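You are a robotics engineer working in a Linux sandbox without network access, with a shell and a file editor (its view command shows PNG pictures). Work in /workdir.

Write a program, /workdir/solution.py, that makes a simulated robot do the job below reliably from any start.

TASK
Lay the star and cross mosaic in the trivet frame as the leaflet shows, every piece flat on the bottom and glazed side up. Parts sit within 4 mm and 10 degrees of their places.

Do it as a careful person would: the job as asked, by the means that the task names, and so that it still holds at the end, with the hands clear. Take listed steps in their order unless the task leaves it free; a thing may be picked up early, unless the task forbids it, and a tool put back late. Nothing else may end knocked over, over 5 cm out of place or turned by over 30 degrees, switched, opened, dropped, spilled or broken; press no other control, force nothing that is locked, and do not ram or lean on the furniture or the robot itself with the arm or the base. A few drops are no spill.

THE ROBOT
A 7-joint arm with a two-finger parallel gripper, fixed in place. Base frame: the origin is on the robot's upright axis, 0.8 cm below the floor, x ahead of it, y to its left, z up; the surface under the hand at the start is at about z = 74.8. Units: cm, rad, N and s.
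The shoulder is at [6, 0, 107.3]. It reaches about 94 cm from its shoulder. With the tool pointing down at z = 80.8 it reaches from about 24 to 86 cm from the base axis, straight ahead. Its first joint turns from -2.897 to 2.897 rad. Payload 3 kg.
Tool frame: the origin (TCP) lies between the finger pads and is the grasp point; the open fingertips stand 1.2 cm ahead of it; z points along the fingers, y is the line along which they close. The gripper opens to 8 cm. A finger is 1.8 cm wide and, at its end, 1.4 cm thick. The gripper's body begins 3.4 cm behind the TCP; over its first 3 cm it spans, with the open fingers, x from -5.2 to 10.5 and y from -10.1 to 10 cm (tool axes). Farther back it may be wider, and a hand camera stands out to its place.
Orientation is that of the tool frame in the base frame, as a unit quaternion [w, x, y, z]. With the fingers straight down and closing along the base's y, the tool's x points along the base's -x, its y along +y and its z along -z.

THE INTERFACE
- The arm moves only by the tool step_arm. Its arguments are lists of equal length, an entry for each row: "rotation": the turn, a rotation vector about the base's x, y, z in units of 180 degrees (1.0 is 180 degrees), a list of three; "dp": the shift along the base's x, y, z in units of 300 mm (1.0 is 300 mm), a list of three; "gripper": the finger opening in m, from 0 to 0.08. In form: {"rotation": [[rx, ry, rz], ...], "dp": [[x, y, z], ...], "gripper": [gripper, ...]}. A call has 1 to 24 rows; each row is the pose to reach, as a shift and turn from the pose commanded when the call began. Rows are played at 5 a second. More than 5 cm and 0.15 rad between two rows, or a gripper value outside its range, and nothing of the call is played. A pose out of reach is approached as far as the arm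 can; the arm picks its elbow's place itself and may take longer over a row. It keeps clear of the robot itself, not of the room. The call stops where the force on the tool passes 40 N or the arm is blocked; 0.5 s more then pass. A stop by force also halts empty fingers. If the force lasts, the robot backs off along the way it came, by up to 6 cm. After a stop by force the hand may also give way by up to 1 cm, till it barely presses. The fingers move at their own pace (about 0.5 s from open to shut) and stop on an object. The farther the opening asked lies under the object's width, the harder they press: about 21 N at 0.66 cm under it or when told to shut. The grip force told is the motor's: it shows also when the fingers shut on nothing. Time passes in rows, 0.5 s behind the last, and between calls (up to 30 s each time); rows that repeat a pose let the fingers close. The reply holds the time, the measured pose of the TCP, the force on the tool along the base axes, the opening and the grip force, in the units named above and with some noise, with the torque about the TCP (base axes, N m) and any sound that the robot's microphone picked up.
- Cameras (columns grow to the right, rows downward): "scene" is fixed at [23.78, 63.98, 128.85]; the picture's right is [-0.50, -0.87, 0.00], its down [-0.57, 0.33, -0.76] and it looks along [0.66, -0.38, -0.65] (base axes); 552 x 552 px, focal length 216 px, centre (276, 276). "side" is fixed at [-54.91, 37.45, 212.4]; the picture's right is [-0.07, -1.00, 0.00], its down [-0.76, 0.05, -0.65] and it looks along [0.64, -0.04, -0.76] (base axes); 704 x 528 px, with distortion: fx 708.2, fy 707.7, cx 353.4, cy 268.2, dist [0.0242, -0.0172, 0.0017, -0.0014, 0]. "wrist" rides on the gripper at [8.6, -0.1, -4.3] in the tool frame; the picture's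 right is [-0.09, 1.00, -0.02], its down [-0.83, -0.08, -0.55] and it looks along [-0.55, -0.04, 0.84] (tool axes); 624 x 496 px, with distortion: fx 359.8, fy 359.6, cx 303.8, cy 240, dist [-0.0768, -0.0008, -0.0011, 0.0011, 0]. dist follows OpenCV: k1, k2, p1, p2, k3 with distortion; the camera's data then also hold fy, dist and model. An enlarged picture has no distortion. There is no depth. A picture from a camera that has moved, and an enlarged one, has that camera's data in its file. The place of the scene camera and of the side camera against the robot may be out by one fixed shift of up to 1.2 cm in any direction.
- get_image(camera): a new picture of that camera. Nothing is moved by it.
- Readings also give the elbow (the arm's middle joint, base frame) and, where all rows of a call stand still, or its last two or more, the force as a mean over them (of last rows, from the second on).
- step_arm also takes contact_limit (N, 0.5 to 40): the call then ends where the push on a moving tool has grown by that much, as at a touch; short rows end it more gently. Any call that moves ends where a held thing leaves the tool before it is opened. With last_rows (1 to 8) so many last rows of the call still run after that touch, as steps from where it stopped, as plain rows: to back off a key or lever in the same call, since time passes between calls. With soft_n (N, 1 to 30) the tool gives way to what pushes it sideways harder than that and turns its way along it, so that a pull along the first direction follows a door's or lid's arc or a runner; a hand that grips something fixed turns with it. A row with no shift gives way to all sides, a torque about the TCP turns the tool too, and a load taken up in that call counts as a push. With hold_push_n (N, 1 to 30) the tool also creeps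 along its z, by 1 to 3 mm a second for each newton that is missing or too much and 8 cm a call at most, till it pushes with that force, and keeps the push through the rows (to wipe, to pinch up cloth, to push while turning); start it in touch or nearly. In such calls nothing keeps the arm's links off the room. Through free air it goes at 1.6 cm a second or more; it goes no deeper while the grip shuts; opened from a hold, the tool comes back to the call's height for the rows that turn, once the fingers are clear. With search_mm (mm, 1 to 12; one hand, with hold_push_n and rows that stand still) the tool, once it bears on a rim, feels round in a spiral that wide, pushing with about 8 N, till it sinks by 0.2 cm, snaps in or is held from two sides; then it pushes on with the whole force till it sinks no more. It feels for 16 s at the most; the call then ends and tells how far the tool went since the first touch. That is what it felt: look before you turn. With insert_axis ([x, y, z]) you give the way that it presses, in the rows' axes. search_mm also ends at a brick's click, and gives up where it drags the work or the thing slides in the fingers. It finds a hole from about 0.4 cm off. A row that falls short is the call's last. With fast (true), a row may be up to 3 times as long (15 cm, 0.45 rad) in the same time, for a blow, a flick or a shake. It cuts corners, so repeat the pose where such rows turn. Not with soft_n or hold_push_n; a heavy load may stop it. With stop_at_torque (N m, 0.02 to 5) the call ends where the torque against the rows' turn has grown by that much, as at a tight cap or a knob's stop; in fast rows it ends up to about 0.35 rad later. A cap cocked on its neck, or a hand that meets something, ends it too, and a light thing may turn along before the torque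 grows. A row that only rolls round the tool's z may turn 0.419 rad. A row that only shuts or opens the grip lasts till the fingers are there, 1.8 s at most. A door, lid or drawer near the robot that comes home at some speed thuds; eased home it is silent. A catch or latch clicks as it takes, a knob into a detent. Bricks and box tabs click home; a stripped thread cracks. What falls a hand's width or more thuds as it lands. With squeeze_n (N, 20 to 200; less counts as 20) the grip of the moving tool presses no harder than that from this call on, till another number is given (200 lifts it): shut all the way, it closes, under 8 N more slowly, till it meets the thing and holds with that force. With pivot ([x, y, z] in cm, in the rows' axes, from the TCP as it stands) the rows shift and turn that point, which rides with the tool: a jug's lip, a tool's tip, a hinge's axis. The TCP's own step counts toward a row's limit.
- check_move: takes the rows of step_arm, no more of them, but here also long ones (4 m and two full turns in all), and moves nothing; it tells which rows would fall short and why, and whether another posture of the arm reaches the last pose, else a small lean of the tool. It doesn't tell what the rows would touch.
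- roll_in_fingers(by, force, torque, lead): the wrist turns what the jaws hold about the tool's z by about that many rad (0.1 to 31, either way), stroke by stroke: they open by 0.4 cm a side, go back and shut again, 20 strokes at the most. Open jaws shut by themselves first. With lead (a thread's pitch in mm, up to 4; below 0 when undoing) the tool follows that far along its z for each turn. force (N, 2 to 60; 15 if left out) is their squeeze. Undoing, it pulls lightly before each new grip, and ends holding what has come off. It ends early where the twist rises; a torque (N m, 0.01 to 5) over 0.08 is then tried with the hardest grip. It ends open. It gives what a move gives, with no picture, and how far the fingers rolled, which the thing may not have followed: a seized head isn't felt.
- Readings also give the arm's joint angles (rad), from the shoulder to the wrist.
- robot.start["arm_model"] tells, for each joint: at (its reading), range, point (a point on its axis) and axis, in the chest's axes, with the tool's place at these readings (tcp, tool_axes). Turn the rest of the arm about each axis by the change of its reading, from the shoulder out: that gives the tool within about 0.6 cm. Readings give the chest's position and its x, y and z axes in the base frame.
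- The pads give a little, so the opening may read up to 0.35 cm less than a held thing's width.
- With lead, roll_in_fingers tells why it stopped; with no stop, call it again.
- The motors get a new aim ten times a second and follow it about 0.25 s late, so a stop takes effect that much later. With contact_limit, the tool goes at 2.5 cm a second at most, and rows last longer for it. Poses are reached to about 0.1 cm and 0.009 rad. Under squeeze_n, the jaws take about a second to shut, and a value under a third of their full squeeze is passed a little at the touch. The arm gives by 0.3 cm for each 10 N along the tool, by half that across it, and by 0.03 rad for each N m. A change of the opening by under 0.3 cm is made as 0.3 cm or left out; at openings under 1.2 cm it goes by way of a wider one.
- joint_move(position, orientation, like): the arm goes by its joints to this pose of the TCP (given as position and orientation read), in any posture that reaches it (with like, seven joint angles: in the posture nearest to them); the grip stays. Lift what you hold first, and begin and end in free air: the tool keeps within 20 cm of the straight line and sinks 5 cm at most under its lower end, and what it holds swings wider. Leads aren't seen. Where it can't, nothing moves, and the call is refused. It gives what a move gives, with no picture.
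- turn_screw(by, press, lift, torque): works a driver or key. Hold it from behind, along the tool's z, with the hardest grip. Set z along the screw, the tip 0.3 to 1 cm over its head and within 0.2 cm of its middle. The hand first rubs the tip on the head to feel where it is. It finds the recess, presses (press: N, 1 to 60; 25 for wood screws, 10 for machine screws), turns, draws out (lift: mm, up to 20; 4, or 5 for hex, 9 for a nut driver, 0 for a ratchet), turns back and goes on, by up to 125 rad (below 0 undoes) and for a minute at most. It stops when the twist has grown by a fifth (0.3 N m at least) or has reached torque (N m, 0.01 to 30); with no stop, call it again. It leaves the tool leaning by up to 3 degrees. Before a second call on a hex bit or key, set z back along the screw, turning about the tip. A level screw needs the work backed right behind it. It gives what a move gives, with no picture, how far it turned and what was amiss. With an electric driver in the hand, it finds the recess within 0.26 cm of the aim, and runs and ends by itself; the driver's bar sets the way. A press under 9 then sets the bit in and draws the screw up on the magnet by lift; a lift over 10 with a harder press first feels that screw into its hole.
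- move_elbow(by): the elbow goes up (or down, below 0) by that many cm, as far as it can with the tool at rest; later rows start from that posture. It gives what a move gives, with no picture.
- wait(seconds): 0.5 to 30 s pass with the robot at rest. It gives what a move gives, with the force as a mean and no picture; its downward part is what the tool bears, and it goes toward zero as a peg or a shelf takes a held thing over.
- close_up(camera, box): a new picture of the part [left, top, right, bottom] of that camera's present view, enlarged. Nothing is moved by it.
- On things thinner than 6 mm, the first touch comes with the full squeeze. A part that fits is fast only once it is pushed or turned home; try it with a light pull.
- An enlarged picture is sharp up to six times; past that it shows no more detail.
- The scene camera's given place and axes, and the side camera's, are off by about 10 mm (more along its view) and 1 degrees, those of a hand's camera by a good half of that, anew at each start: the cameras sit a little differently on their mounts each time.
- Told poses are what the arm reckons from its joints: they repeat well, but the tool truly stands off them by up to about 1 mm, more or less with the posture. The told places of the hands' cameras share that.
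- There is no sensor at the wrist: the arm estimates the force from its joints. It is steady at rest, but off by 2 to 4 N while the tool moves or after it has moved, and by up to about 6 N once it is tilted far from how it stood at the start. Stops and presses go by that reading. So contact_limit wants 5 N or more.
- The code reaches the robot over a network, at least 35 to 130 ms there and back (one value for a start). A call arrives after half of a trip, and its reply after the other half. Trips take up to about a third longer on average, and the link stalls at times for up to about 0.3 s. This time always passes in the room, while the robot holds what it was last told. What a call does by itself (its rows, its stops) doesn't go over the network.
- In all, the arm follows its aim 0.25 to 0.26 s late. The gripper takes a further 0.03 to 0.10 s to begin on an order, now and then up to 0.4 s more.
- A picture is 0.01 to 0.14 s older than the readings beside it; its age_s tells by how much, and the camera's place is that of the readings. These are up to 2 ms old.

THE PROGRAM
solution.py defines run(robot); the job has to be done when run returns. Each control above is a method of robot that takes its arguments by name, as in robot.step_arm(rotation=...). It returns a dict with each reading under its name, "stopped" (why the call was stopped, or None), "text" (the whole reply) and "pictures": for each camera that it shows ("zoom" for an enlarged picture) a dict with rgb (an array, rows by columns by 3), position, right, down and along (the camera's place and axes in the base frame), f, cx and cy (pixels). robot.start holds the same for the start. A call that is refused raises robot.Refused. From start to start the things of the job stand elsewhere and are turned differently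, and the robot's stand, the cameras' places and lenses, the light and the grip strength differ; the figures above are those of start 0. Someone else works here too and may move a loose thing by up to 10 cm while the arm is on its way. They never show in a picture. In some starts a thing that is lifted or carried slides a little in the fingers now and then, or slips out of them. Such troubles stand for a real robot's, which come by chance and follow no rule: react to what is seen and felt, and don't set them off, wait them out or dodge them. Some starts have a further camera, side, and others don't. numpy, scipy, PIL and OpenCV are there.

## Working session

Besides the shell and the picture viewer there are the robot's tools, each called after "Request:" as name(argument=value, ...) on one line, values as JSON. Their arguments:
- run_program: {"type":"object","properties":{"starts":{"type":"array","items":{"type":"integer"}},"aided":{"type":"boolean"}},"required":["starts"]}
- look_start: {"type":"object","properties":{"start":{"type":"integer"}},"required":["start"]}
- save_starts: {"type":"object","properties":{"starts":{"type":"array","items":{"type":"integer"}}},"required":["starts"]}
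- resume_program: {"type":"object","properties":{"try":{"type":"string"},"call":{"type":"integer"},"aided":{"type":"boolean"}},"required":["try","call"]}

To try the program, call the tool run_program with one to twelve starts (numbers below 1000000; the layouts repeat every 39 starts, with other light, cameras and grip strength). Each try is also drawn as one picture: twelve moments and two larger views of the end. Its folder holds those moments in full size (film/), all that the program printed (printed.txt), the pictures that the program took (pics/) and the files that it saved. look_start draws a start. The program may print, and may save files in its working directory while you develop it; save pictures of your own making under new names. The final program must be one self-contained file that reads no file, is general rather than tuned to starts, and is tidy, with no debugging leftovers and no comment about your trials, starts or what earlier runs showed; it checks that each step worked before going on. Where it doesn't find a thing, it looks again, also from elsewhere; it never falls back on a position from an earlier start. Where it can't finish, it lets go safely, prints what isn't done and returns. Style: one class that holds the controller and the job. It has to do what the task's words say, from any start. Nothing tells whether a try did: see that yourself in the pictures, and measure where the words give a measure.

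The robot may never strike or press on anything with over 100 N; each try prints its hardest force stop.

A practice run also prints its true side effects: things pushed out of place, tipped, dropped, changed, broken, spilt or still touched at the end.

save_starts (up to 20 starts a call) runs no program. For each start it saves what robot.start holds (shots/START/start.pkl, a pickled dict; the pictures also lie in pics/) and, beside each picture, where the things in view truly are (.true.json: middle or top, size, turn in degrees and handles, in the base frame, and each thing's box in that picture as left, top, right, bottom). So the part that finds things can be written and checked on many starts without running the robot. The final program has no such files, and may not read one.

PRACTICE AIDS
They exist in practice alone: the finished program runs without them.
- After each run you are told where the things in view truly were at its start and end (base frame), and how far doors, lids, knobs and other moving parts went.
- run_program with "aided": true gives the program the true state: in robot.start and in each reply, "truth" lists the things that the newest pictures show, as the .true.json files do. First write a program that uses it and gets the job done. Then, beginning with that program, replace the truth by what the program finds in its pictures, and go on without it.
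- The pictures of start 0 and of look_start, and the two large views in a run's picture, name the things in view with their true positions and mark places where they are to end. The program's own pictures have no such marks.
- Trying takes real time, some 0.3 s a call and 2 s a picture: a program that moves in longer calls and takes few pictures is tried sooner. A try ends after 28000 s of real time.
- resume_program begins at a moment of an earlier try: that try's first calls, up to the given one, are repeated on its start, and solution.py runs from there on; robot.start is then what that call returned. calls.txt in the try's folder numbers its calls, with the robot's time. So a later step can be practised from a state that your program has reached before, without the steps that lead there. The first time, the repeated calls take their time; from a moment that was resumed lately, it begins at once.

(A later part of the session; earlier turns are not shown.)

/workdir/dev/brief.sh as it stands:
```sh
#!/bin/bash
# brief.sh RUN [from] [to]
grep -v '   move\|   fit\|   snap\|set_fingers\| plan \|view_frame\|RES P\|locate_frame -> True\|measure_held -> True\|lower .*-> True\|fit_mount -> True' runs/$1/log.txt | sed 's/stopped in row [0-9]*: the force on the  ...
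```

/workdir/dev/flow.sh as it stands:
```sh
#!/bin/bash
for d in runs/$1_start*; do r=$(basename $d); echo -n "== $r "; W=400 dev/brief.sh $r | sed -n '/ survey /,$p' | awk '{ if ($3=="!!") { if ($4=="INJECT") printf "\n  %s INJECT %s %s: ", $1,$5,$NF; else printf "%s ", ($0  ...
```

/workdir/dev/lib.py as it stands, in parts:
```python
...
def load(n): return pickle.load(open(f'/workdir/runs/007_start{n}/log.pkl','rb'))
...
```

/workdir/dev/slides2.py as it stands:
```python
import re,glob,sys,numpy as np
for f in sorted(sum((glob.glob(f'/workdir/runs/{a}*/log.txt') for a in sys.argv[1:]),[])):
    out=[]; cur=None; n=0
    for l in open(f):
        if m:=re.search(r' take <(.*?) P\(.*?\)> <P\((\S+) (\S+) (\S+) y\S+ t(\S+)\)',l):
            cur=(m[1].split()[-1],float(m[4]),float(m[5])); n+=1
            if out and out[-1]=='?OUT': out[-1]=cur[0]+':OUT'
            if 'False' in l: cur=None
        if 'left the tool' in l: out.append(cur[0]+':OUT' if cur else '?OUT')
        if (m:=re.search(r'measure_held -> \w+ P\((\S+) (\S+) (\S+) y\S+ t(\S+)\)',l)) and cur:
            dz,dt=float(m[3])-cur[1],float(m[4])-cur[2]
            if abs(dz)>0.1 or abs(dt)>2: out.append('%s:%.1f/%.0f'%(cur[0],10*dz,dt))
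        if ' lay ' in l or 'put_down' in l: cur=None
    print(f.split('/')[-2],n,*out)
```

Request:
run_program(starts=[49,60,61,62,63,64,65,66,67,68], aided=true)

```text
start 49: the program ran to its end; ended at 615 s after 499 calls; force stops 0; side effects: none; picture: runs/028_start49/film.png
truly, at the start (base frame, cm): trivet frame middle [45.2, 34.4, 75.1], turned -43.0 degrees; corner piece middle [39.5, 19.3, 74.9], turned -164.0 degrees; edge piece middle [16.9, 49.5, 74.9], turned 133.0 degrees; star piece middle [7.1, 54.2, 74.9], turned -54.0 degrees; corner piece middle [51.2, 3.9, 74.9], turned 106.0 degrees; edge piece middle [47.9, 16.5, 74.9], turned -151.0 degrees; star piece middle [31.7, 40.7, 74.9], turned -147.0 degrees; corner piece middle [33.2, 71.7, 74.9], turned 25.0 degrees; edge piece middle [24.2, 43.6, 74.9], turned 152.0 degrees; star piece middle [77.0, 22.2, 74.9], turned 28.0 degrees; corner piece middle [40.9, 11.6, 74.9], turned 117.0 degrees; edge piece middle [61.9, 15.6, 74.9], turned 38.0 degrees; star piece middle [27.5, 57.7, 74.9], turned -97.0 degrees; cross piece middle [61.5, 41.8, 74.9], turned 120.0 degrees
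truly, at the end (base frame, cm): trivet frame middle [45.2, 34.4, 75.1], turned -43.0 degrees; corner piece middle [47.2, 43.4, 75.7], turned -133.0 degrees; edge piece middle [50.7, 40.3, 75.7], turned 137.0 degrees; star piece middle [43.1, 36.8, 75.7], turned -178.0 degrees; corner piece middle [54.2, 37.1, 75.7], turned 137.0 degrees; edge piece middle [50.9, 33.7, 75.7], turned 47.0 degrees; star piece middle [47.7, 32.6, 75.7], turned 92.0 degrees; corner piece middle [40.9, 36.6, 75.7], turned -44.0 degrees; edge piece middle [44.3, 33.5, 75.7], turned -43.0 degrees; star piece middle [51.9, 37.0, 75.7], turned -88.0 degrees; corner piece middle [47.8, 30.2, 75.7], turned 47.0 degrees; edge piece middle [44.1, 40.1, 75.7], turned -133.0 degrees; star piece middle [47.4, 41.3, 75.7], turned -133.0 degrees; cross piece middle [47.5, 36.9, 75.7], turned 137.0 degrees; leaflet middle [67.4, 57.6, 88.3], turned -47.0 degrees
All pieces lie flat, at most 1.3 mm off their places.
worst mm/dz/deg [1.2 0.5 1. ]
cpu 30 pics 129 stops 2 MB 214

start 60: the program ran to its end; ended at 649 s after 527 calls; force stops 0; side effects: none; picture: runs/028_start60/film.png
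truly, at the start (base frame, cm): trivet frame middle [54.4, 26.5, 74.3], turned -64.0 degrees; corner piece middle [47.9, 35.2, 74.1], turned 119.0 degrees; edge piece middle [70.9, 1.9, 74.1], turned 113.0 degrees; star piece middle [24.2, 54.6, 74.1], turned -119.0 degrees; corner piece middle [60.4, -5.1, 74.1], turned 178.0 degrees; edge piece middle [74.3, 7.9, 74.1], turned -9.0 degrees; star piece middle [47.0, 11.4, 74.1], turned 38.0 degrees; corner piece middle [48.3, 47.0, 74.1], turned 5.0 degrees; edge piece middle [57.1, 52.9, 74.1], turned -91.0 degrees; star piece middle [59.0, 9.1, 74.1], turned -115.0 degrees; corner piece middle [34.0, 32.5, 74.1], turned 16.0 degrees; edge piece middle [54.7, 40.1, 74.1], turned -129.0 degrees; star piece middle [39.6, 51.9, 74.1], turned 68.0 degrees; cross piece middle [67.8, 41.1, 74.1], turned 169.0 degrees; number five tile middle [13.3, 58.8, 78.6], turned -50.0 degrees; sprig tile middle [8.4, 64.7, 78.6], turned -50.0 degrees
truly, at the end (base frame, cm): trivet frame middle [54.4, 26.5, 74.3], turned -64.0 degrees; corner piece middle [59.7, 34.2, 74.9], turned -154.0 degrees; edge piece middle [55.5, 32.2, 74.9], turned -155.0 degrees; star piece middle [53.4, 29.5, 74.9], turned 116.0 degrees; corner piece middle [51.2, 30.1, 74.9], turned -65.0 degrees; edge piece middle [53.3, 26.0, 74.9], turned -64.0 degrees; star piece middle [56.0, 23.8, 74.9], turned -109.0 degrees; corner piece middle [63.6, 25.7, 74.9], turned 115.0 degrees; edge piece middle [59.5, 23.7, 74.9], turned 26.0 degrees; star piece middle [61.5, 26.5, 74.9], turned -109.0 degrees; corner piece middle [55.2, 21.7, 74.9], turned 25.0 degrees; edge piece middle [61.7, 30.1, 74.9], turned 116.0 degrees; star piece middle [58.9, 32.0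, 74.9], turned 115.0 degrees; cross piece middle [57.4, 27.9, 74.9], turned -154.0 degrees; leaflet middle [86.0, 45.3, 86.4], turned -56.0 degrees
All pieces lie flat, at most 1.9 mm off their places.
worst mm/dz/deg [2.2 0.3 1. ]
cpu 32 pics 134 stops 3 MB 210

start 61: the program ran to its end; ended at 596 s after 501 calls; force stops 0; side effects: none; picture: runs/028_start61/film.png
truly, at the start (base frame, cm): trivet frame middle [46.5, 35.4, 73.9], turned -40.0 degrees; corner piece middle [65.3, 44.3, 73.8], turned -96.0 degrees; edge piece middle [8.9, 64.9, 73.8], turned 70.0 degrees; star piece middle [59.3, 25.0, 73.8], turned 135.0 degrees; corner piece middle [23.7, 60.9, 73.8], turned -11.0 degrees; edge piece middle [50.3, 55.3, 73.8], turned -13.0 degrees; star piece middle [73.0, 23.9, 73.8], turned -35.0 degrees; corner piece middle [12.3, 57.6, 73.8], turned -109.0 degrees; edge piece middle [35.4, 52.8, 73.8], turned 124.0 degrees; star piece middle [24.9, 35.8, 73.8], turned -47.0 degrees; corner piece middle [58.4, 10.0, 73.8], turned -96.0 degrees; edge piece middle [13.7, 46.4, 73.8], turned 140.0 degrees; star piece middle [37.8, 74.9, 73.8], turned 31.0 degrees; cross piece middle [48.7, 22.5, 73.8], turned 163.0 degrees; number five tile middle [-3.5, 68.8, 78.2], turned -51.0 degrees
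truly, at the end (base frame, cm): trivet frame middle [46.5, 35.4, 73.9], turned -40.0 degrees; corner piece middle [48.1, 44.4, 74.5], turned -130.0 degrees; edge piece middle [51.6, 41.4, 74.5], turned 140.0 degrees; star piece middle [52.8, 38.3, 74.5], turned -175.0 degrees; corner piece middle [49.1, 31.6, 74.5], turned 50.0 degrees; edge piece middle [52.1, 35.0, 74.5], turned 50.0 degrees; star piece middle [48.2, 42.1, 74.5], turned -131.0 degrees; corner piece middle [55.1, 38.4, 74.5], turned 140.0 degrees; edge piece middle [45.7, 34.4, 74.5], turned -41.0 degrees; star piece middle [44.4, 37.6, 74.5], turned -86.0 degrees; corner piece middle [42.2, 37.4, 74.5], turned -41.0 degrees; edge piece middle [45.2, 40.9, 74.5], turned -131.0 degrees; star piece middle [48.9, 33.7, 74.5], turned 94.0 degrees; cross piece middle [48.6, 37.8, 74.5], turned -131.0 degrees; leaflet middle [70.6, 59.8, 86.6], turned -48.0 degrees
All pieces lie flat, at most 0.9 mm off their places.
worst mm/dz/deg [1.4 0.1 1. ]
cpu 31 pics 130 stops 2 MB 212

start 62: the program ran to its end; ended at 593 s after 500 calls; force stops 0; side effects: none; picture: runs/028_start62/film.png
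truly, at the start (base frame, cm): trivet frame middle [63.3, 33.1, 75.7], turned -147.0 degrees; corner piece middle [39.2, 38.3, 75.5], turned 24.0 degrees; edge piece middle [32.7, 25.9, 75.5], turned 139.0 degrees; star piece middle [71.1, 11.1, 75.5], turned -44.0 degrees; corner piece middle [41.7, 54.1, 75.5], turned 6.0 degrees; edge piece middle [76.9, 19.7, 75.5], turned 52.0 degrees; star piece middle [21.5, 44.5, 75.5], turned -126.0 degrees; corner piece middle [55.9, 18.6, 75.5], turned -39.0 degrees; edge piece middle [57.1, 5.1, 75.5], turned 117.0 degrees; star piece middle [22.8, 56.6, 75.5], turned 49.0 degrees; corner piece middle [26.0, 49.4, 75.5], turned -46.0 degrees; edge piece middle [49.4, 24.5, 75.5], turned -18.0 degrees; star piece middle [66.1, 2.6, 75.5], turned 115.0 degrees; cross piece middle [48.7, 14.0, 75.5], turned -145.0 degrees; number five tile middle [5.0, 56.4, 80.0], turned -42.0 degrees; sprig tile middle [-0.8, 61.7, 80.0], turned -42.0 degrees
truly, at the end (base frame, cm): trivet frame middle [63.3, 33.1, 75.7], turned -147.0 degrees; corner piece middle [71.5, 29.1, 76.3], turned 124.0 degrees; edge piece middle [62.5, 34.2, 76.3], turned -147.0 degrees; star piece middle [64.3, 26.1, 76.3], turned -12.0 degrees; corner piece middle [63.8, 23.9, 76.3], turned 33.0 degrees; edge piece middle [61.2, 27.8, 76.3], turned -57.0 degrees; star piece middle [60.9, 31.2, 76.3], turned -102.0 degrees; corner piece middle [66.5, 36.6, 76.3], turned -146.0 degrees; edge piece middle [69.0, 32.8, 76.3], turned 123.0 degrees; star piece middle [66.0, 34.6, 76.3], turned 34.0 degrees; corner piece middle [58.6, 31.6, 76.3], turned -57.0 degrees; edge piece middle [67.7, 26.5, 76.3], turned 33.0 degrees; star piece middle [69.3,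 29.5, 76.3], turned 123.0 degrees; cross piece middle [65.2, 30.3, 76.3], turned 123.0 degrees; leaflet middle [80.6, 51.1, 88.6], turned -43.0 degrees
All pieces lie flat, at most 1.7 mm off their places.
worst mm/dz/deg [1.8 0.6 1. ]
cpu 31 pics 130 stops 1 MB 212

start 63: the program ran to its end; ended at 654 s after 517 calls; force stops 0; side effects: none; picture: runs/028_start63/film.png
truly, at the start (base frame, cm): trivet frame middle [53.3, 34.4, 74.1], turned 151.0 degrees; corner piece middle [80.9, 24.4, 73.8], turned 60.0 degrees; edge piece middle [40.7, 46.0, 73.8], turned -42.0 degrees; star piece middle [28.7, 50.8, 73.8], turned -85.0 degrees; corner piece middle [48.1, 10.0, 73.8], turned -47.0 degrees; edge piece middle [51.5, 68.7, 73.8], turned -15.0 degrees; star piece middle [56.4, 4.3, 73.8], turned -112.0 degrees; corner piece middle [19.6, 37.2, 73.8], turned 126.0 degrees; edge piece middle [33.2, 33.7, 73.8], turned -142.0 degrees; star piece middle [30.2, 40.0, 73.8], turned -156.0 degrees; corner piece middle [39.5, 63.5, 73.8], turned 100.0 degrees; edge piece middle [67.2, 2.8, 73.8], turned -26.0 degrees; star piece middle [61.6, 13.4, 73.8], turned -136.0 degrees; cross piece middle [44.2, 15.0, 73.8], turned -147.0 degrees
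truly, at the end (base frame, cm): trivet frame middle [53.3, 34.4, 74.1], turned 151.0 degrees; corner piece middle [58.4, 33.1, 74.7], turned 150.0 degrees; edge piece middle [48.9, 26.6, 74.7], turned -29.0 degrees; star piece middle [55.9, 32.4, 74.7], turned -74.0 degrees; corner piece middle [53.4, 24.2, 74.7], turned 61.0 degrees; edge piece middle [53.9, 35.6, 74.7], turned 150.0 degrees; star piece middle [52.8, 26.5, 74.7], turned 15.0 degrees; corner piece middle [49.5, 38.1, 74.7], turned -122.0 degrees; edge piece middle [47.0, 33.6, 74.7], turned -119.0 degrees; star piece middle [46.8, 29.8, 74.7], turned -164.0 degrees; corner piece middle [44.5, 29.1, 74.7], turned -30.0 degrees; edge piece middle [55.9, 28.7, 74.7], turned 61.0 degrees; star piece middle [50.1, 35.7, 74.7], turned -74.0 degrees; cross piece middle [51.4, 31.2, 74.7], turned 151.0 degrees; leaflet middle [76.8, 48.4, 85.9], turned -44.0 degrees
All pieces lie flat, at most 1.5 mm off their places.
worst mm/dz/deg [2.3 0.2 3. ]
cpu 31 pics 133 stops 1 MB 212

start 64: the program ran to its end; ended at 708 s after 621 calls; force stops 0; side effects: none; picture: runs/028_start64/film.png
truly, at the start (base frame, cm): trivet frame middle [59.2, 11.3, 74.8], turned -33.0 degrees; corner piece middle [50.4, -4.8, 74.6], turned -54.0 degrees; edge piece middle [77.9, 9.9, 74.6], turned 20.0 degrees; star piece middle [49.1, 25.3, 74.6], turned 102.0 degrees; corner piece middle [39.0, 17.5, 74.6], turned -66.0 degrees; edge piece middle [42.4, 36.7, 74.6], turned -14.0 degrees; star piece middle [86.8, -7.7, 74.6], turned -48.0 degrees; corner piece middle [60.3, 38.3, 74.6], turned -16.0 degrees; edge piece middle [77.9, -5.5, 74.6], turned 94.0 degrees; star piece middle [58.9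, 32.0, 74.6], turned 31.0 degrees; corner piece middle [67.8, -20.9, 74.6], turned -134.0 degrees; edge piece middle [62.8, -24.2, 74.6], turned 139.0 degrees; star piece middle [28.2, 39.2, 74.6], turned 109.0 degrees; cross piece middle [66.3, -11.2, 74.6], turned -103.0 degrees; number five tile middle [13.5, 45.2, 78.7], turned -52.0 degrees
truly, at the end (base frame, cm): trivet frame middle [59.2, 11.3, 74.8], turned -33.0 degrees; corner piece middle [59.7, 20.5, 75.4], turned -123.0 degrees; edge piece middle [64.8, 11.6, 75.4], turned 57.0 degrees; star piece middle [49.1, 25.3, 74.6], turned 102.0 degrees; corner piece middle [54.4, 12.8, 75.4], turned -33.0 degrees; edge piece middle [58.5, 10.3, 75.4], turned -33.0 degrees; star piece middle [86.8, -7.7, 74.6], turned -48.0 degrees; corner piece middle [62.3, 7.8, 75.4], turned 56.0 degrees; edge piece middle [57.1, 16.6, 75.4], turned -123.0 degrees; star piece middle [58.9, 32.0, 74.6], turned 31.0 degrees; corner piece middle [67.3, 15.4, 75.4], turned 148.0 degrees; edge piece middle [64.4, 4.3, 74.6], turned 161.0 degrees; star piece middle [28.2, 39.2, 74.6], turned 109.0 degrees; cross piece middle [66.3, -11.2, 74.6], turned -103.0 degrees; number five tile middle [13.5, 45.2, 78.7], turned -52.0 degrees; thumb nut middle [22.5, 53.6, 74.7], turned -26.0 degrees
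The job is not finished: no edge was found that lies glazed side up.
Not in place: edge, blue star, blue star, yellow star, yellow star, cross.
cpu 59 pics 270 stops 2 MB 223

start 65: the program ran to its end; ended at 581 s after 491 calls; force stops 0; side effects: none; picture: runs/028_start65/film.png
truly, at the start (base frame, cm): trivet frame middle [65.9, 15.9, 74.6], turned -65.0 degrees; corner piece middle [62.1, 49.5, 74.4], turned 144.0 degrees; edge piece middle [43.5, 13.9, 74.4], turned 148.0 degrees; star piece middle [89.0, 11.7, 74.4], turned -36.0 degrees; corner piece middle [90.0, -6.3, 74.4], turned 172.0 degrees; edge piece middle [63.3, -8.3, 74.4], turned -77.0 degrees; star piece middle [56.3, 2.1, 74.4], turned 4.0 degrees; corner piece middle [81.8, 22.7, 74.4], turned 35.0 degrees; edge piece middle [53.2, 10.5, 74.4], turned -57.0 degrees; star piece middle [56.3, 26.7, 74.4], turned 135.0 degrees; corner piece middle [79.5, -14.9, 74.4], turned -90.0 degrees; edge piece middle [76.2, -0.8, 74.4], turned -94.0 degrees; star piece middle [43.3, 38.2, 74.4], turned 122.0 degrees; cross piece middle [36.8, 29.1, 74.4], turned -49.0 degrees
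truly, at the end (base frame, cm): trivet frame middle [65.9, 15.9, 74.6], turned -65.0 degrees; corner piece middle [66.7, 11.1, 75.2], turned 25.0 degrees; edge piece middle [73.0, 19.2, 75.2], turned 115.0 degrees; star piece middle [72.9, 15.7, 75.2], turned -154.0 degrees; corner piece middle [71.2, 23.4, 75.2], turned -155.0 degrees; edge piece middle [70.8, 13.2, 75.2], turned 25.0 degrees; star piece middle [67.4, 13.3, 75.2], turned -110.0 degrees; corner piece middle [74.9, 15.0, 75.2], turned 116.0 degrees; edge piece middle [64.8, 15.3, 75.2], turned -65.0 degrees; star piece middle [64.9, 18.7, 75.2], turned 25.0 degrees; corner piece middle [62.8, 19.5, 75.2], turned -65.0 degrees; edge piece middle [67.0, 21.3, 75.2], turned -155.0 degrees; star piece middle [70.3, 21.3, 75.2], turned 70.0 degrees; cross piece middle [68.9, 17.2, 75.2], turned -65.0 degrees; leaflet middle [94.4, 34.3, 87.3], turned -54.0 degrees
All pieces lie flat, at most 1.3 mm off their places.
worst mm/dz/deg [1.4 0.2 1. ]
cpu 30 pics 129 stops 1 MB 213

start 66: the program ran to its end; ended at 560 s after 473 calls; force stops 0; side effects: none; picture: runs/028_start66/film.png
truly, at the start (base frame, cm): trivet frame middle [61.8, 13.8, 75.6], turned -56.0 degrees; corner piece middle [56.3, -6.3, 75.4], turned 157.0 degrees; edge piece middle [29.5, 30.5, 75.4], turned -158.0 degrees; star piece middle [68.6, 0.4, 75.4], turned -40.0 degrees; corner piece middle [61.9, -16.5, 75.4], turned 139.0 degrees; edge piece middle [74.0, -5.5, 75.4], turned 65.0 degrees; star piece middle [82.4, 5.3, 75.4], turned 51.0 degrees; corner piece middle [44.8, 51.0, 75.4], turned -46.0 degrees; edge piece middle [72.4, -20.6, 75.4], turned -48.0 degrees; star piece middle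 [63.5, 35.1, 75.4], turned -97.0 degrees; corner piece middle [45.8, 11.4, 75.4], turned 174.0 degrees; edge piece middle [30.9, 39.9, 75.4], turned 6.0 degrees; star piece middle [33.4, 22.3, 75.4], turned 40.0 degrees; cross piece middle [45.4, 27.2, 75.4], turned 146.0 degrees
truly, at the end (base frame, cm): trivet frame middle [61.8, 13.8, 75.6], turned -56.0 degrees; corner piece middle [71.3, 14.5, 76.2], turned 124.0 degrees; edge piece middle [62.0, 19.8, 76.2], turned -146.0 degrees; star piece middle [60.2, 16.6, 76.2], turned -56.0 degrees; corner piece middle [66.0, 22.4, 76.2], turned -146.0 degrees; edge piece middle [67.4, 11.8, 76.2], turned 34.0 degrees; star piece middle [65.5, 20.1, 76.2], turned 34.0 degrees; corner piece middle [58.0, 17.0, 76.2], turned -57.0 degrees; edge piece middle [60.7, 13.1, 76.2], turned -56.0 degrees; star piece middle [69.0, 14.8, 76.2], turned -101.0 degrees; corner piece middle [63.3, 8.9, 76.2], turned 34.0 degrees; edge piece middle [68.7, 18.4, 76.2], turned 124.0 degrees; star piece middle [63.8, 11.3, 76.2], turned 79.0 degrees; cross piece middle [64.6, 15.7, 76.2], turned -146.0 degrees; leaflet middle [90.4, 30.8, 87.8], turned -45.0 degrees
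All pieces lie flat, at most 1.7 mm off their places.
worst mm/dz/deg [1.6 0.1 1. ]
cpu 30 pics 126 stops 1 MB 215

start 67: the program ran to its end; ended at 572 s after 481 calls; force stops 0; side effects: none; picture: runs/028_start67/film.png
truly, at the start (base frame, cm): trivet frame middle [59.5, 14.1, 75.5], turned -55.0 degrees; corner piece middle [57.6, 42.2, 75.3], turned 171.0 degrees; edge piece middle [44.7, 23.0, 75.3], turned 51.0 degrees; star piece middle [36.2, 14.6, 75.3], turned 42.0 degrees; corner piece middle [46.4, 6.4, 75.3], turned 133.0 degrees; edge piece middle [81.4, -10.3, 75.3], turned 24.0 degrees; star piece middle [82.3, 5.0, 75.3], turned 27.0 degrees; corner piece middle [40.6, 23.4, 75.3], turned -88.0 degrees; edge piece middle [88.2, 10.7, 75.3], turned -148.0 degrees; star piece middle [29.4, 31.6, 75.3], turned 58.0 degrees; corner piece middle [56.2, -4.9, 75.3], turned 64.0 degrees; edge piece middle [71.2, 28.8, 75.3], turned 107.0 degrees; star piece middle [48.0, 38.5, 75.3], turned 35.0 degrees; cross piece middle [39.2, 45.7, 75.3], turned -168.0 degrees; number five tile middle [15.8, 42.4, 79.1], turned -65.0 degrees; sprig tile middle [13.0, 48.5, 79.1], turned -65.0 degrees
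truly, at the end (base frame, cm): trivet frame middle [59.5, 14.1, 75.5], turned -55.0 degrees; corner piece middle [61.3, 9.1, 76.1], turned 35.0 degrees; edge piece middle [65.5, 12.0, 76.1], turned 35.0 degrees; star piece middle [67.3, 15.3, 76.1], turned 80.0 degrees; corner piece middle [63.8, 23.3, 76.1], turned -145.0 degrees; edge piece middle [58.3, 13.2, 76.1], turned -55.0 degrees; star piece middle [61.6, 11.4, 76.1], turned -10.0 degrees; corner piece middle [55.4, 17.2, 76.1], turned -56.0 degrees; edge piece middle [66.7, 18.9, 76.1], turned 124.0 degrees; star piece middle [57.8, 17.0, 76.1], turned 35.0 degrees; corner piece middle [69.7, 14.9, 76.1], turned 125.0 degrees; edge piece middle [59.6, 20.4, 76.1], turned -145.0 degrees; star piece middle [63.4, 20.8, 76.1], turned -10.0 degrees; cross piece middle [62.5, 16.1, 76.1], turned -54.0 degrees; leaflet middle [90.8, 36.0, 87.0], turned -51.0 degrees
All pieces lie flat, at most 2.1 mm off their places.
worst mm/dz/deg [2.8 0.7 1. ]
cpu 29 pics 128 stops 2 MB 213

start 68: the program ran to its end; ended at 605 s after 490 calls; force stops 0; side effects: none; picture: runs/028_start68/film.png
truly, at the start (base frame, cm): trivet frame middle [40.6, 56.5, 75.8], turned -47.0 degrees; corner piece middle [15.8, 62.5, 75.6], turned 179.0 degrees; edge piece middle [29.3, 75.1, 75.6], turned 116.0 degrees; star piece middle [2.1, 72.0, 75.6], turned 151.0 degrees; corner piece middle [29.4, 43.6, 75.6], turned -160.0 degrees; edge piece middle [34.5, 32.7, 75.6], turned 58.0 degrees; star piece middle [70.8, 42.2, 75.6], turned 143.0 degrees; corner piece middle [24.6, 41.6, 75.6], turned 27.0 degrees; edge piece middle [17.5, 76.2, 75.6], turned 113.0 degrees; star piece middle [61.1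, 53.0, 75.6], turned -146.0 degrees; corner piece middle [46.1, 22.4, 75.6], turned -126.0 degrees; edge piece middle [44.4, 38.4, 75.6], turned -114.0 degrees; star piece middle [21.3, 48.7, 75.6], turned 96.0 degrees; cross piece middle [12.7, 70.7, 75.6], turned 176.0 degrees
truly, at the end (base frame, cm): trivet frame middle [40.6, 56.5, 75.8], turned -47.0 degrees; corner piece middle [50.7, 59.0, 76.4], turned 135.0 degrees; edge piece middle [47.1, 62.6, 76.4], turned 134.0 degrees; star piece middle [38.5, 59.2, 76.4], turned 88.0 degrees; corner piece middle [43.5, 66.5, 76.4], turned -136.0 degrees; edge piece middle [47.0, 55.3, 76.4], turned 44.0 degrees; star piece middle [43.6, 63.9, 76.4], turned 178.0 degrees; corner piece middle [43.3, 51.7, 76.4], turned 43.0 degrees; edge piece middle [39.8, 62.8, 76.4], turned -136.0 degrees; star piece middle [48.2, 58.9, 76.4], turned -136.0 degrees; corner piece middle [35.9, 59.2, 76.4], turned -46.0 degrees; edge piece middle [39.6, 55.4, 76.4], turned -46.0 degrees; star piece middle [43.3, 54.2, 76.4], turned -92.0 degrees; cross piece middle [43.4, 59.0, 76.4], turned -137.0 degrees; leaflet middle [53.1, 82.2, 88.8], turned -44.0 degrees
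All pieces lie flat, at most 2.0 mm off their places.
worst mm/dz/deg [2.1 0.1 2. ]
cpu 31 pics 127 stops 1 MB 211
```

```bash
cd /workdir && dev/flow.sh 028 | cut -c1-330; n=$(grep -n 'left the tool' runs/028_start64/log.txt | head -1 | cut -d: -f1); sed -n "$((n-12)),$((n+8))p" runs/028_start64/log.txt | cut -c1-220
```

```text
== 028_start49 survey13 . slide . take-F look_for . slide . take stop lay . . . . . . . . review 
== 028_start60 survey13 . slide take-F look_for . . . . . . . . . take SLIPOUT lay-F look_for SLIPOUT take-F look_for . . . review 
== 028_start61 survey13 . . . slide . slide . take stop lay . . . . . take-F look_for . . review 
== 028_start62 survey13 . slide . . slide take-F look_for . . . . . . . . . . review 
== 028_start63 survey13 take-F locate_frame look_for . . . . slide take-F look_for . . . SHOVE look_for . . . . . . review 
== 028_start64 survey13 . slide . . take-F look_for . . . . take SLIPOUT lay-F RL review RL RL RL RL locate_frame look_for look_for look_for look_for locate_frame look_for 
== 028_start65 survey13 . slide . slide . . slide . . . . . . . . . review 
== 028_start66 survey13 . . slide . . slide . . . . . . . . . review 
== 028_start67 survey13 . stop slide . slide . slide . . . . . . . . . . review 
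== 028_start68 survey13 take-F look_for . . slide . . . . . . . . . . . review 
 385.3 c283    move S(63.83 -7.51 84.22 y5.1 l-0.1 r-0.0) err [ 0.1  -0.2   0.27] [0.24 0.06 0.12] gap 4.21 F [0.30, 1.60, 1.50] j [-0.00, 0.46, -0.12, 2.09, 0.10, 0.60, -0.29]
 387.4 c284    move S(62.92 -24.24 83.11 y-40.4 l0.0 r0.0) err [ 0.74  0.3  -0.35] [0.14 0.07 0.15] gap 4.21 F [0.20, 1.20, 1.50] j [-0.12, 0.58, -0.29, 1.95, 0.27, 0.65, 0.13]
 388.2 c285    move S(62.92 -24.24 82.95 y-40.4 l0.0 r0.0) err [0.44 0.3  0.3 ] [0.24 0.07 0.15] gap 4.21 F [-0.30, 1.40, 1.90] j [-0.12, 0.58, -0.29, 1.95, 0.27, 0.65, 0.12]
 389.3 c287    snap view63
 389.3 c287    fit edge [-0.18 -0.55  0.    0.    0.   -0.02] [1.] [0.97]
 391.1 c288    move S(62.96 -24.21 78.45 y-40.5 l0.0 r0.0) err [ 0.29  0.29 -0.4 ] [-0.12 -0.   -0.  ] gap 4.21 F [-0.40, 0.80, 2.00] j [-0.14, 0.68, -0.26, 1.92, 0.30, 0.58, 0.11]
 394.3 c289    move S(62.96 -24.21 75.95 y-40.5 l0.0 r0.0) err [-0.41 -0.11 -0.1 ] [-0.01 -0.   -0.  ] gap 4.21 F [0.10, 1.40, 1.40] j [-0.16, 0.73, -0.24, 1.90, 0.31, 0.54, 0.10]
 395.6 c290    move S(62.96 -24.21 75.95 y-40.5 l0.0 r0.0) err [-0.41 -0.21 -0.1 ] [-0.12 -0.   -0.  ] gap 2.70 F [0.10, 1.40, 1.60] j [-0.16, 0.73, -0.24, 1.90, 0.31, 0.54, 0.10]
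 395.6 c290 set_fingers 0 -> 2.70
 397.4 c291    move S(62.96 -24.21 79.10 y-40.5 l0.0 r0.0) err [ 0.29 -0.21 -0.29] [-0.01 -0.   -0.  ] gap 2.70 F [-0.20, 1.00, 0.80] j [-0.14, 0.66, -0.26, 1.93, 0.29, 0.59, 0.12]
 397.4 c291 take <edge P(63.94 -23.06 74.11 y139.5 t0.0)> <P(0.00 1.51 1.84 y-0.0 t0.0) 2.82 0.50> -> True
 400.3 c292    move S(63.24 -3.09 79.10 y-36.6 l0.0 r0.0) err [ 0.06  0.17 -0.09] [ 0.16 -0.   -0.  ] gap 2.70 F [0.20, 0.40, 2.40] j [0.21, 0.56, -0.24, 2.11, 0.27, 0.50, 0.39]
 401.8 c293 !! STOP S(63.53 18.04 79.10 y-32.8 l0.0 r0.0) at S(63.27 4.10 79.05 y-35.3 l-0.1 r-0.0) stopped in row 4: the held thing left the tool; the commanded pose is now the measured one [-0.90, 0.00, 0.50] []
 402.9 c294 lay <edge P(0.00 6.40 0.80 y180.0 t0.0)> P(0.00 6.40 0.80 y180.0 t0.0) -> False
 404.0 c295    move S(63.27 4.10 83.11 y-35.3 l-0.1 r-0.0) err [-0.1  -0.4  -0.75] [-0.  0.  0.] gap 0.00 F [-0.50, 1.00, 1.10] j [0.34, 0.47, -0.26, 2.12, 0.22, 0.57, 0.54]
 406.0 c296    move S(68.85 7.81 91.76 y-35.3 l-36.0 r0.0) err [ 0.35 -0.05  0.29] [ 0.03 -0.05 -0.08] gap 0.00 F [0.60, 1.20, 1.60] j [0.09, 0.76, -0.12, 1.32, 0.42, 1.61, 0.50]
 407.1 c298    snap view64
 407.1 c298    fit frame [ 0.24 -0.35 -0.01  0.    0.    0.  ] [0.62] [0.99]
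 407.1 c298 locate_frame -> True P(61.04 14.13 74.11 y-32.8 t0.0)
 407.1 c298 view_frame -> view64
 407.1 c299    snap view65
```

View /workdir/runs/028_start64/film.png

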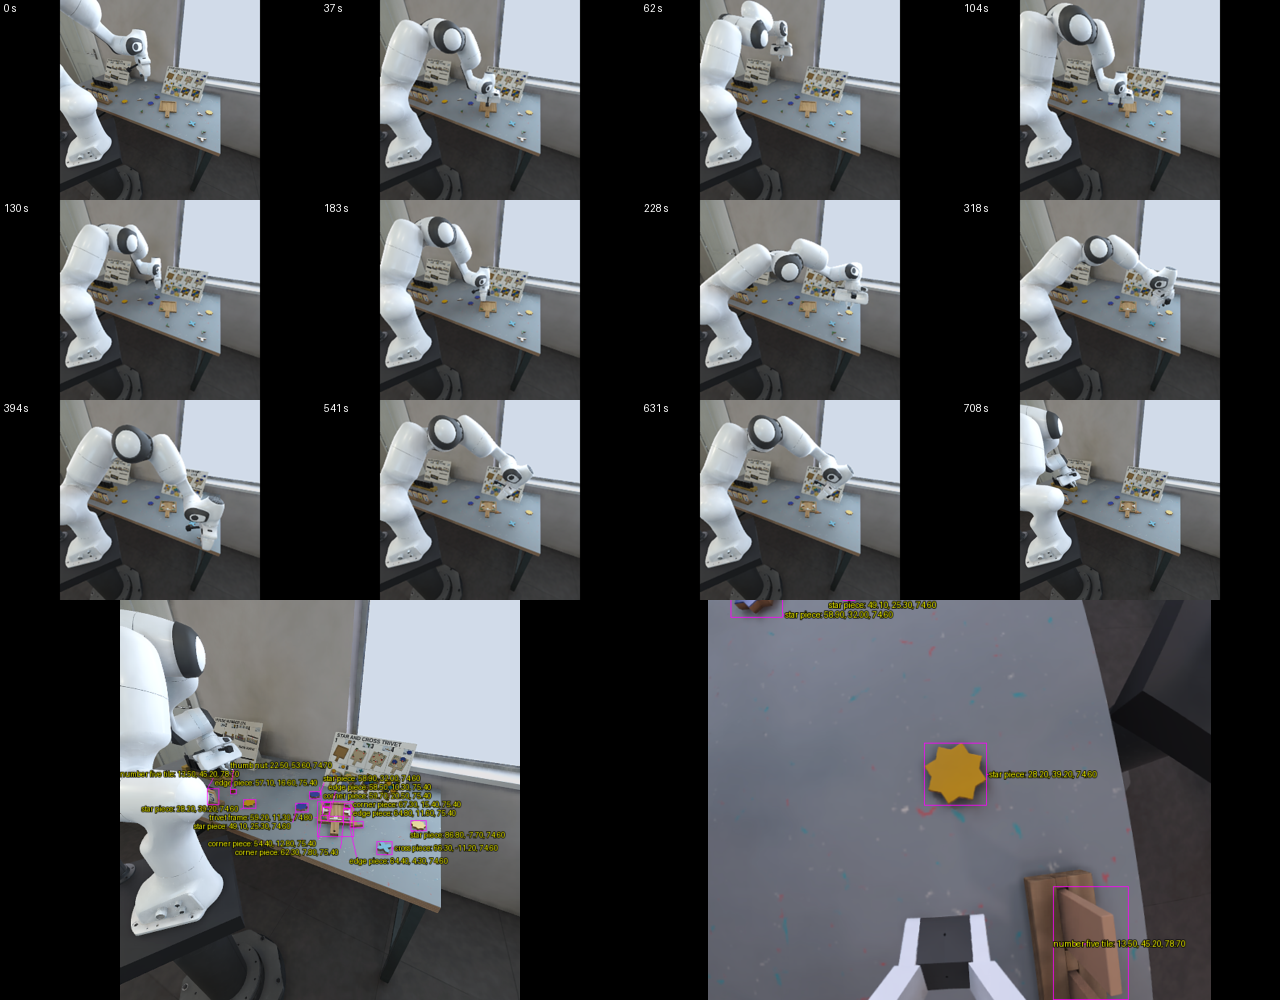

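```bash
cd /workdir && python - <<'E'
import cv2, pickle, numpy as np
P,st=pickle.load(open('runs/028_start64/log.pkl','rb'))
for t in P[64]['truth']:
    if t['name']=='edge piece': print({k:v for k,v in t.items()})
a=cv2.imread('runs/028_start64/v064.png'); b=cv2.imread('runs/028_start64/v078.png')
cv2.imwrite('dev/m.png',np.hstack([a,b]))
E
python dev/slides2.py 022 | tail -25; python dev/slides2.py 028 | tail -20
```

```text
{'name': 'edge piece', 'centre': [64.8, 11.6, 75.4], 'size': [5.6, 2.8, 1.1], 'yaw': 57.0, 'tilt': 0, 'foot_top_z': [74.8, 76.0]}
{'name': 'edge piece', 'centre': [58.5, 10.3, 75.4], 'size': [5.6, 2.8, 1.1], 'yaw': -33.0, 'tilt': 0, 'foot_top_z': [74.8, 76.0]}
{'name': 'edge piece', 'centre': [57.1, 16.6, 75.4], 'size': [5.6, 2.8, 1.1], 'yaw': -123.0, 'tilt': 0, 'foot_top_z': [74.8, 76.0]}
{'name': 'edge piece', 'centre': [64.4, 4.3, 74.6], 'size': [5.6, 2.8, 1.1], 'yaw': 161.0, 'tilt': 180, 'foot_top_z': [74.1, 75.2]}
022_start48 15 corner:2.2/3 star:OUT cross:3.5/0
022_start49 5 corner:1.5/2
022_start50 13 corner:1.1/0
022_start51 14
022_start52 14
022_start53 13
022_start54 13 corner:5.0/8 star:4.3/0 star:6.0/0
022_start55 15 corner:2.1/2 star:OUT
022_start56 14
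022_start57 15 corner:-4.3/10
022_start58 18 corner:1.0/0 edge:1.4/3 edge:OUT star:OUT star:OUT
022_start59 14
028_start49 14 corner:2.2/2 edge:1.1/2 edge:2.0/4
028_start60 16 star:1.1/-3 star:OUT star:OUT star:1.0/0
028_start61 14
028_start62 14
028_start63 15
028_start64 9 corner:2.8/4 edge:OUT
028_start65 13
028_start66 13 corner:1.4/2 edge:2.8/1 star:5.1/0
028_start67 13 star:5.3/0 cross:5.1/1
028_start68 14
```

View /workdir/dev/m.png

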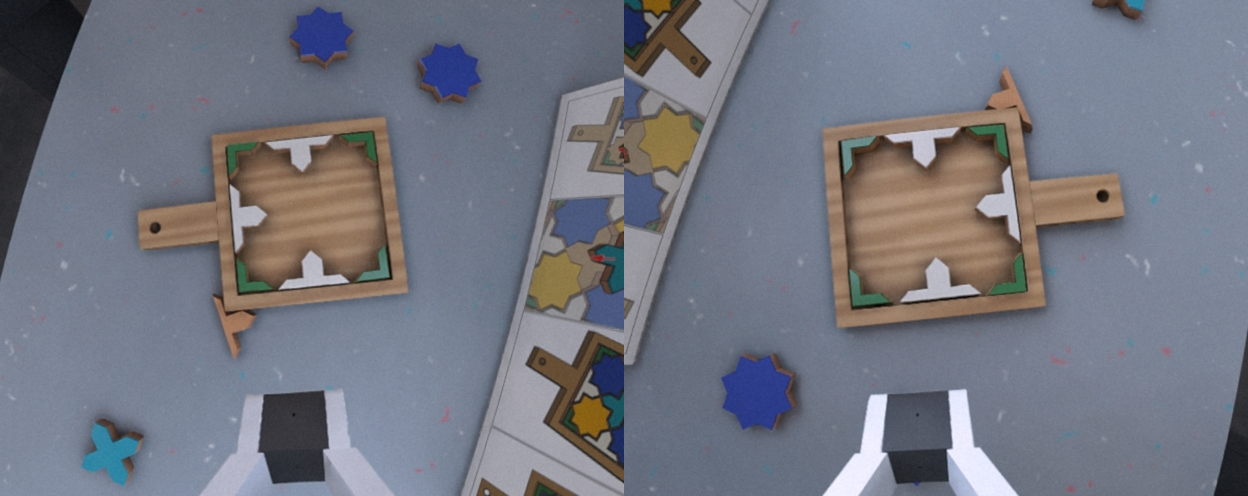

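```bash
cd /workdir && cat dev/show.py | head -30; python - <<'E'
import cv2, pickle, numpy as np, os
ims=[]
for r in ('020_start4','021_start46'):
    P,st=pickle.load(open(f'runs/{r}/log.pkl','rb'))
    hits=[(i,t) for i,p in enumerate(P) if p['truth'] and p['picture']['f']<500 for t in p['truth'] if 'piece' in t['name'] and t['tilt']>60]
    print(r,hits[0],len(hits))
    for i,t in hits[:2]:
        im=cv2.imread(f'runs/{r}/v{i:03d}.png') if 'rgb' not in P[i]['picture'] else P[i]['picture']['rgb'][...,::-1]
        ims.append(im)
cv2.imwrite('dev/m.png',np.vstack([np.hstack(ims[:2]),np.hstack(ims[2:])]))
E
cat dev/inject.py
```

```text
# show.py RUN ncols scale i j k ... : views of a run with the frame/held/laid outlines drawn
exec(open('/workdir/dev/lib.py').read())
def vw(p):
    v=make_view(p['picture'],p['correction']); v.tool=p['tool']; v.gap=p['gap']; paint_fingers(v,v.tool,v.gap,0.6 if p['held'] else FINGERTIP); return v
class Lazy(dict):
    def __missing__(self,k):
        if k!='rgb': raise KeyError(k)
        return cv2.imread(self['file'])[...,::-1].copy()
def loadrun(r):
    f=glob.glob('/workdir/runs/%s*/log.pkl'%r)[0] if '_' not in r else '/workdir/runs/%s/log.pkl'%r
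    P,S=pickle.load(open(f,'rb'))
    for n,p in enumerate(P):
        if 'rgb' not in p['picture']: p['picture']=Lazy(p['picture'],file=f[:-7]+'v%03d.png'%n)
    return P,S
if __name__=='__main__' and sys.argv[0].endswith('show.py'):
    P,S=loadrun(sys.argv[1]); k=float(sys.argv[3]); ims=[]
    for a in sys.argv[4:]:
        i=int(a.rstrip('d')); p=P[i]; im=cv2.resize(p['picture']['rgb'][...,::-1],None,fx=k*624/p['picture']['rgb'].shape[1],fy=k*624/p['picture']['rgb'].shape[1],interpolation=cv2.INTER_AREA)
        kk=im.shape[1]/p['picture']['rgb'].shape[1]
        if a.endswith('d'):
            v=vw(p); cov=p['laid']+([(p['held'][0],p['tool']@p['held'][1])] if p['held'] else [])
            draw(im,v,'frame',p['frame'],kk,sight=sight_of(v,'frame',cov))
            for kind,pose in cov: draw(im,v,kind,pose,kk)
        im=cv2.resize(im,(int(624*k),int(496*k))); cv2.putText(im,str(i),(4,18),0,0.6,(0,255,255),2); ims.append(im)
    sheet(ims,int(sys.argv[2]))


# ---- drop injection
_RNG = [None]; _PLAN = {}
_lay0 = MosaicJob.lay
def _lay(self, slot, place):
    if _RNG[0] is None:
        _RNG[0] = np.random.default_rng(int(1e4 * abs(self.frame[0, 3])) + SEED)
        _PLAN['at'] = set(_RNG[0].choice(DROPS_AMONG, NDROPS, replace=False).tolist()); _PLAN['n'] = -1
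    rng = _RNG[0]; n = 13 - len(self.empty_slots())
    if n not in _PLAN['at']: return _lay0(self, slot, place)
    _PLAN['at'].discard(n)
    goal = raised(holding(self.frame @ place, self.held.grip), (CARRY - FLOOR) * self.size)
    way = self.stance - goal; d = np.linalg.norm(way[:2]); back = rng.choice([rng.uniform(0, 1.0), rng.uniform(1, 4), rng.uniform(2, 9)])
    at = goal + way * min(back / d, 1); at[2] = goal[2]
    self.travel(at)
    if not self.still_held(): return False
    self.set_fingers(self.reading['finger_gap'] + 0.6); self.robot.wait(seconds=0.5); self.set_fingers(0)
    _log('!! INJECT', self.held.name, 'n', str(n), 'back', back)
    self.still_held()
    return False
MosaicJob.lay = _layTraceback (most recent call last):
  File "<stdin>", line 4, in <module>
EOFError: Ran out of input
```

View /workdir/dev/m.png

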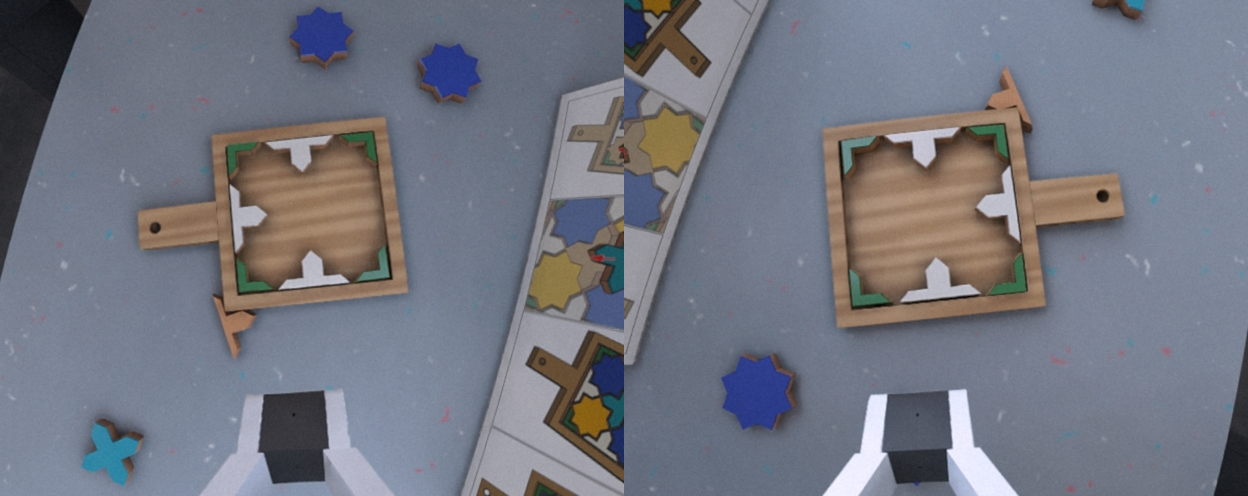

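```bash
cd /workdir && ls runs/020_start4 | head; ls runs/020_start4/pics | wc -l; grep -n INJECT runs/020_start4/log.txt runs/021_start46/log.txt; ls runs/020_start4/pics | grep wrist | sed -n '1,200p' | grep png | tr '\n' ' ' | cut -c1-900; python - <<'E'
import cv2, pickle, numpy as np, os
ims=[]
for r in ('021_start46',):
    P,st=pickle.load(open(f'runs/{r}/log.pkl','rb'))
    hits=[(i,t) for i,p in enumerate(P) if p['truth'] and p['picture']['f']<500 for t in p['truth'] if 'piece' in t['name'] and t['tilt']>60]
    print(r,hits[0],len(hits))
    for i,t in hits[:2]:
        ims.append(cv2.imread(f'runs/{r}/v{i:03d}.png'))
cv2.imwrite('dev/m.png',np.hstack(ims[:2]))
E
```

```text
calls.txt
film
film.png
log.pkl
log.txt
pics
printed.txt
solution.py
510
runs/020_start4/log.txt:205: 222.1 c162 !! INJECT corner n 3 back 0.67
runs/021_start46/log.txt:330: 343.2 c258 !! INJECT edge n 6 back 2.64
000_wrist.png 003_wrist.png 007_wrist.png 011_wrist.png 014_wrist.png 021_wrist.png 024_wrist.png 034_wrist.png 038_wrist.png 041_wrist.png 045_wrist.png 048_wrist.png 052_wrist.png 055_wrist.png 059_wrist.png 062_wrist.png 066_wrist.png 071_wrist.png 083_wrist.png 097_wrist.png 108_wrist.png 114_wrist.png 127_wrist.png 141_wrist.png 146_wrist.png 158_wrist.png 171_wrist.png 177_wrist.png 195_wrist.png 211_wrist.png 228_wrist.png 231_wrist.png 234_wrist.png 251_wrist.png 270_wrist.png 273_wrist.png 276_wrist.png 279_wrist.png 283_wrist.png 286_wrist.png 289_wrist.png 292_wrist.png 296_wrist.png 299_wrist.png 302_wrist.png 305_wrist.png 309_wrist.png 312_wrist.png 315_wrist.png 318_wrist.png 321_wrist.png 325_wrist.png 329_wrist.png 345_wrist.png 362_wrist.png 366_wrist.png 369_wrist.png 386_wrist.png 402_wrist.png 411_wrist.png 414_wrist.png 430_wrist.png 446_wrist.png 450_wrist.png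 453_
021_start46 (57, {'name': 'edge piece', 'centre': [56.1, 42.8, 74.7], 'size': [6.1, 3.0, 1.2], 'yaw': -138.0, 'tilt': 90, 'foot_top_z': [73.2, 76.2]}) 56
```

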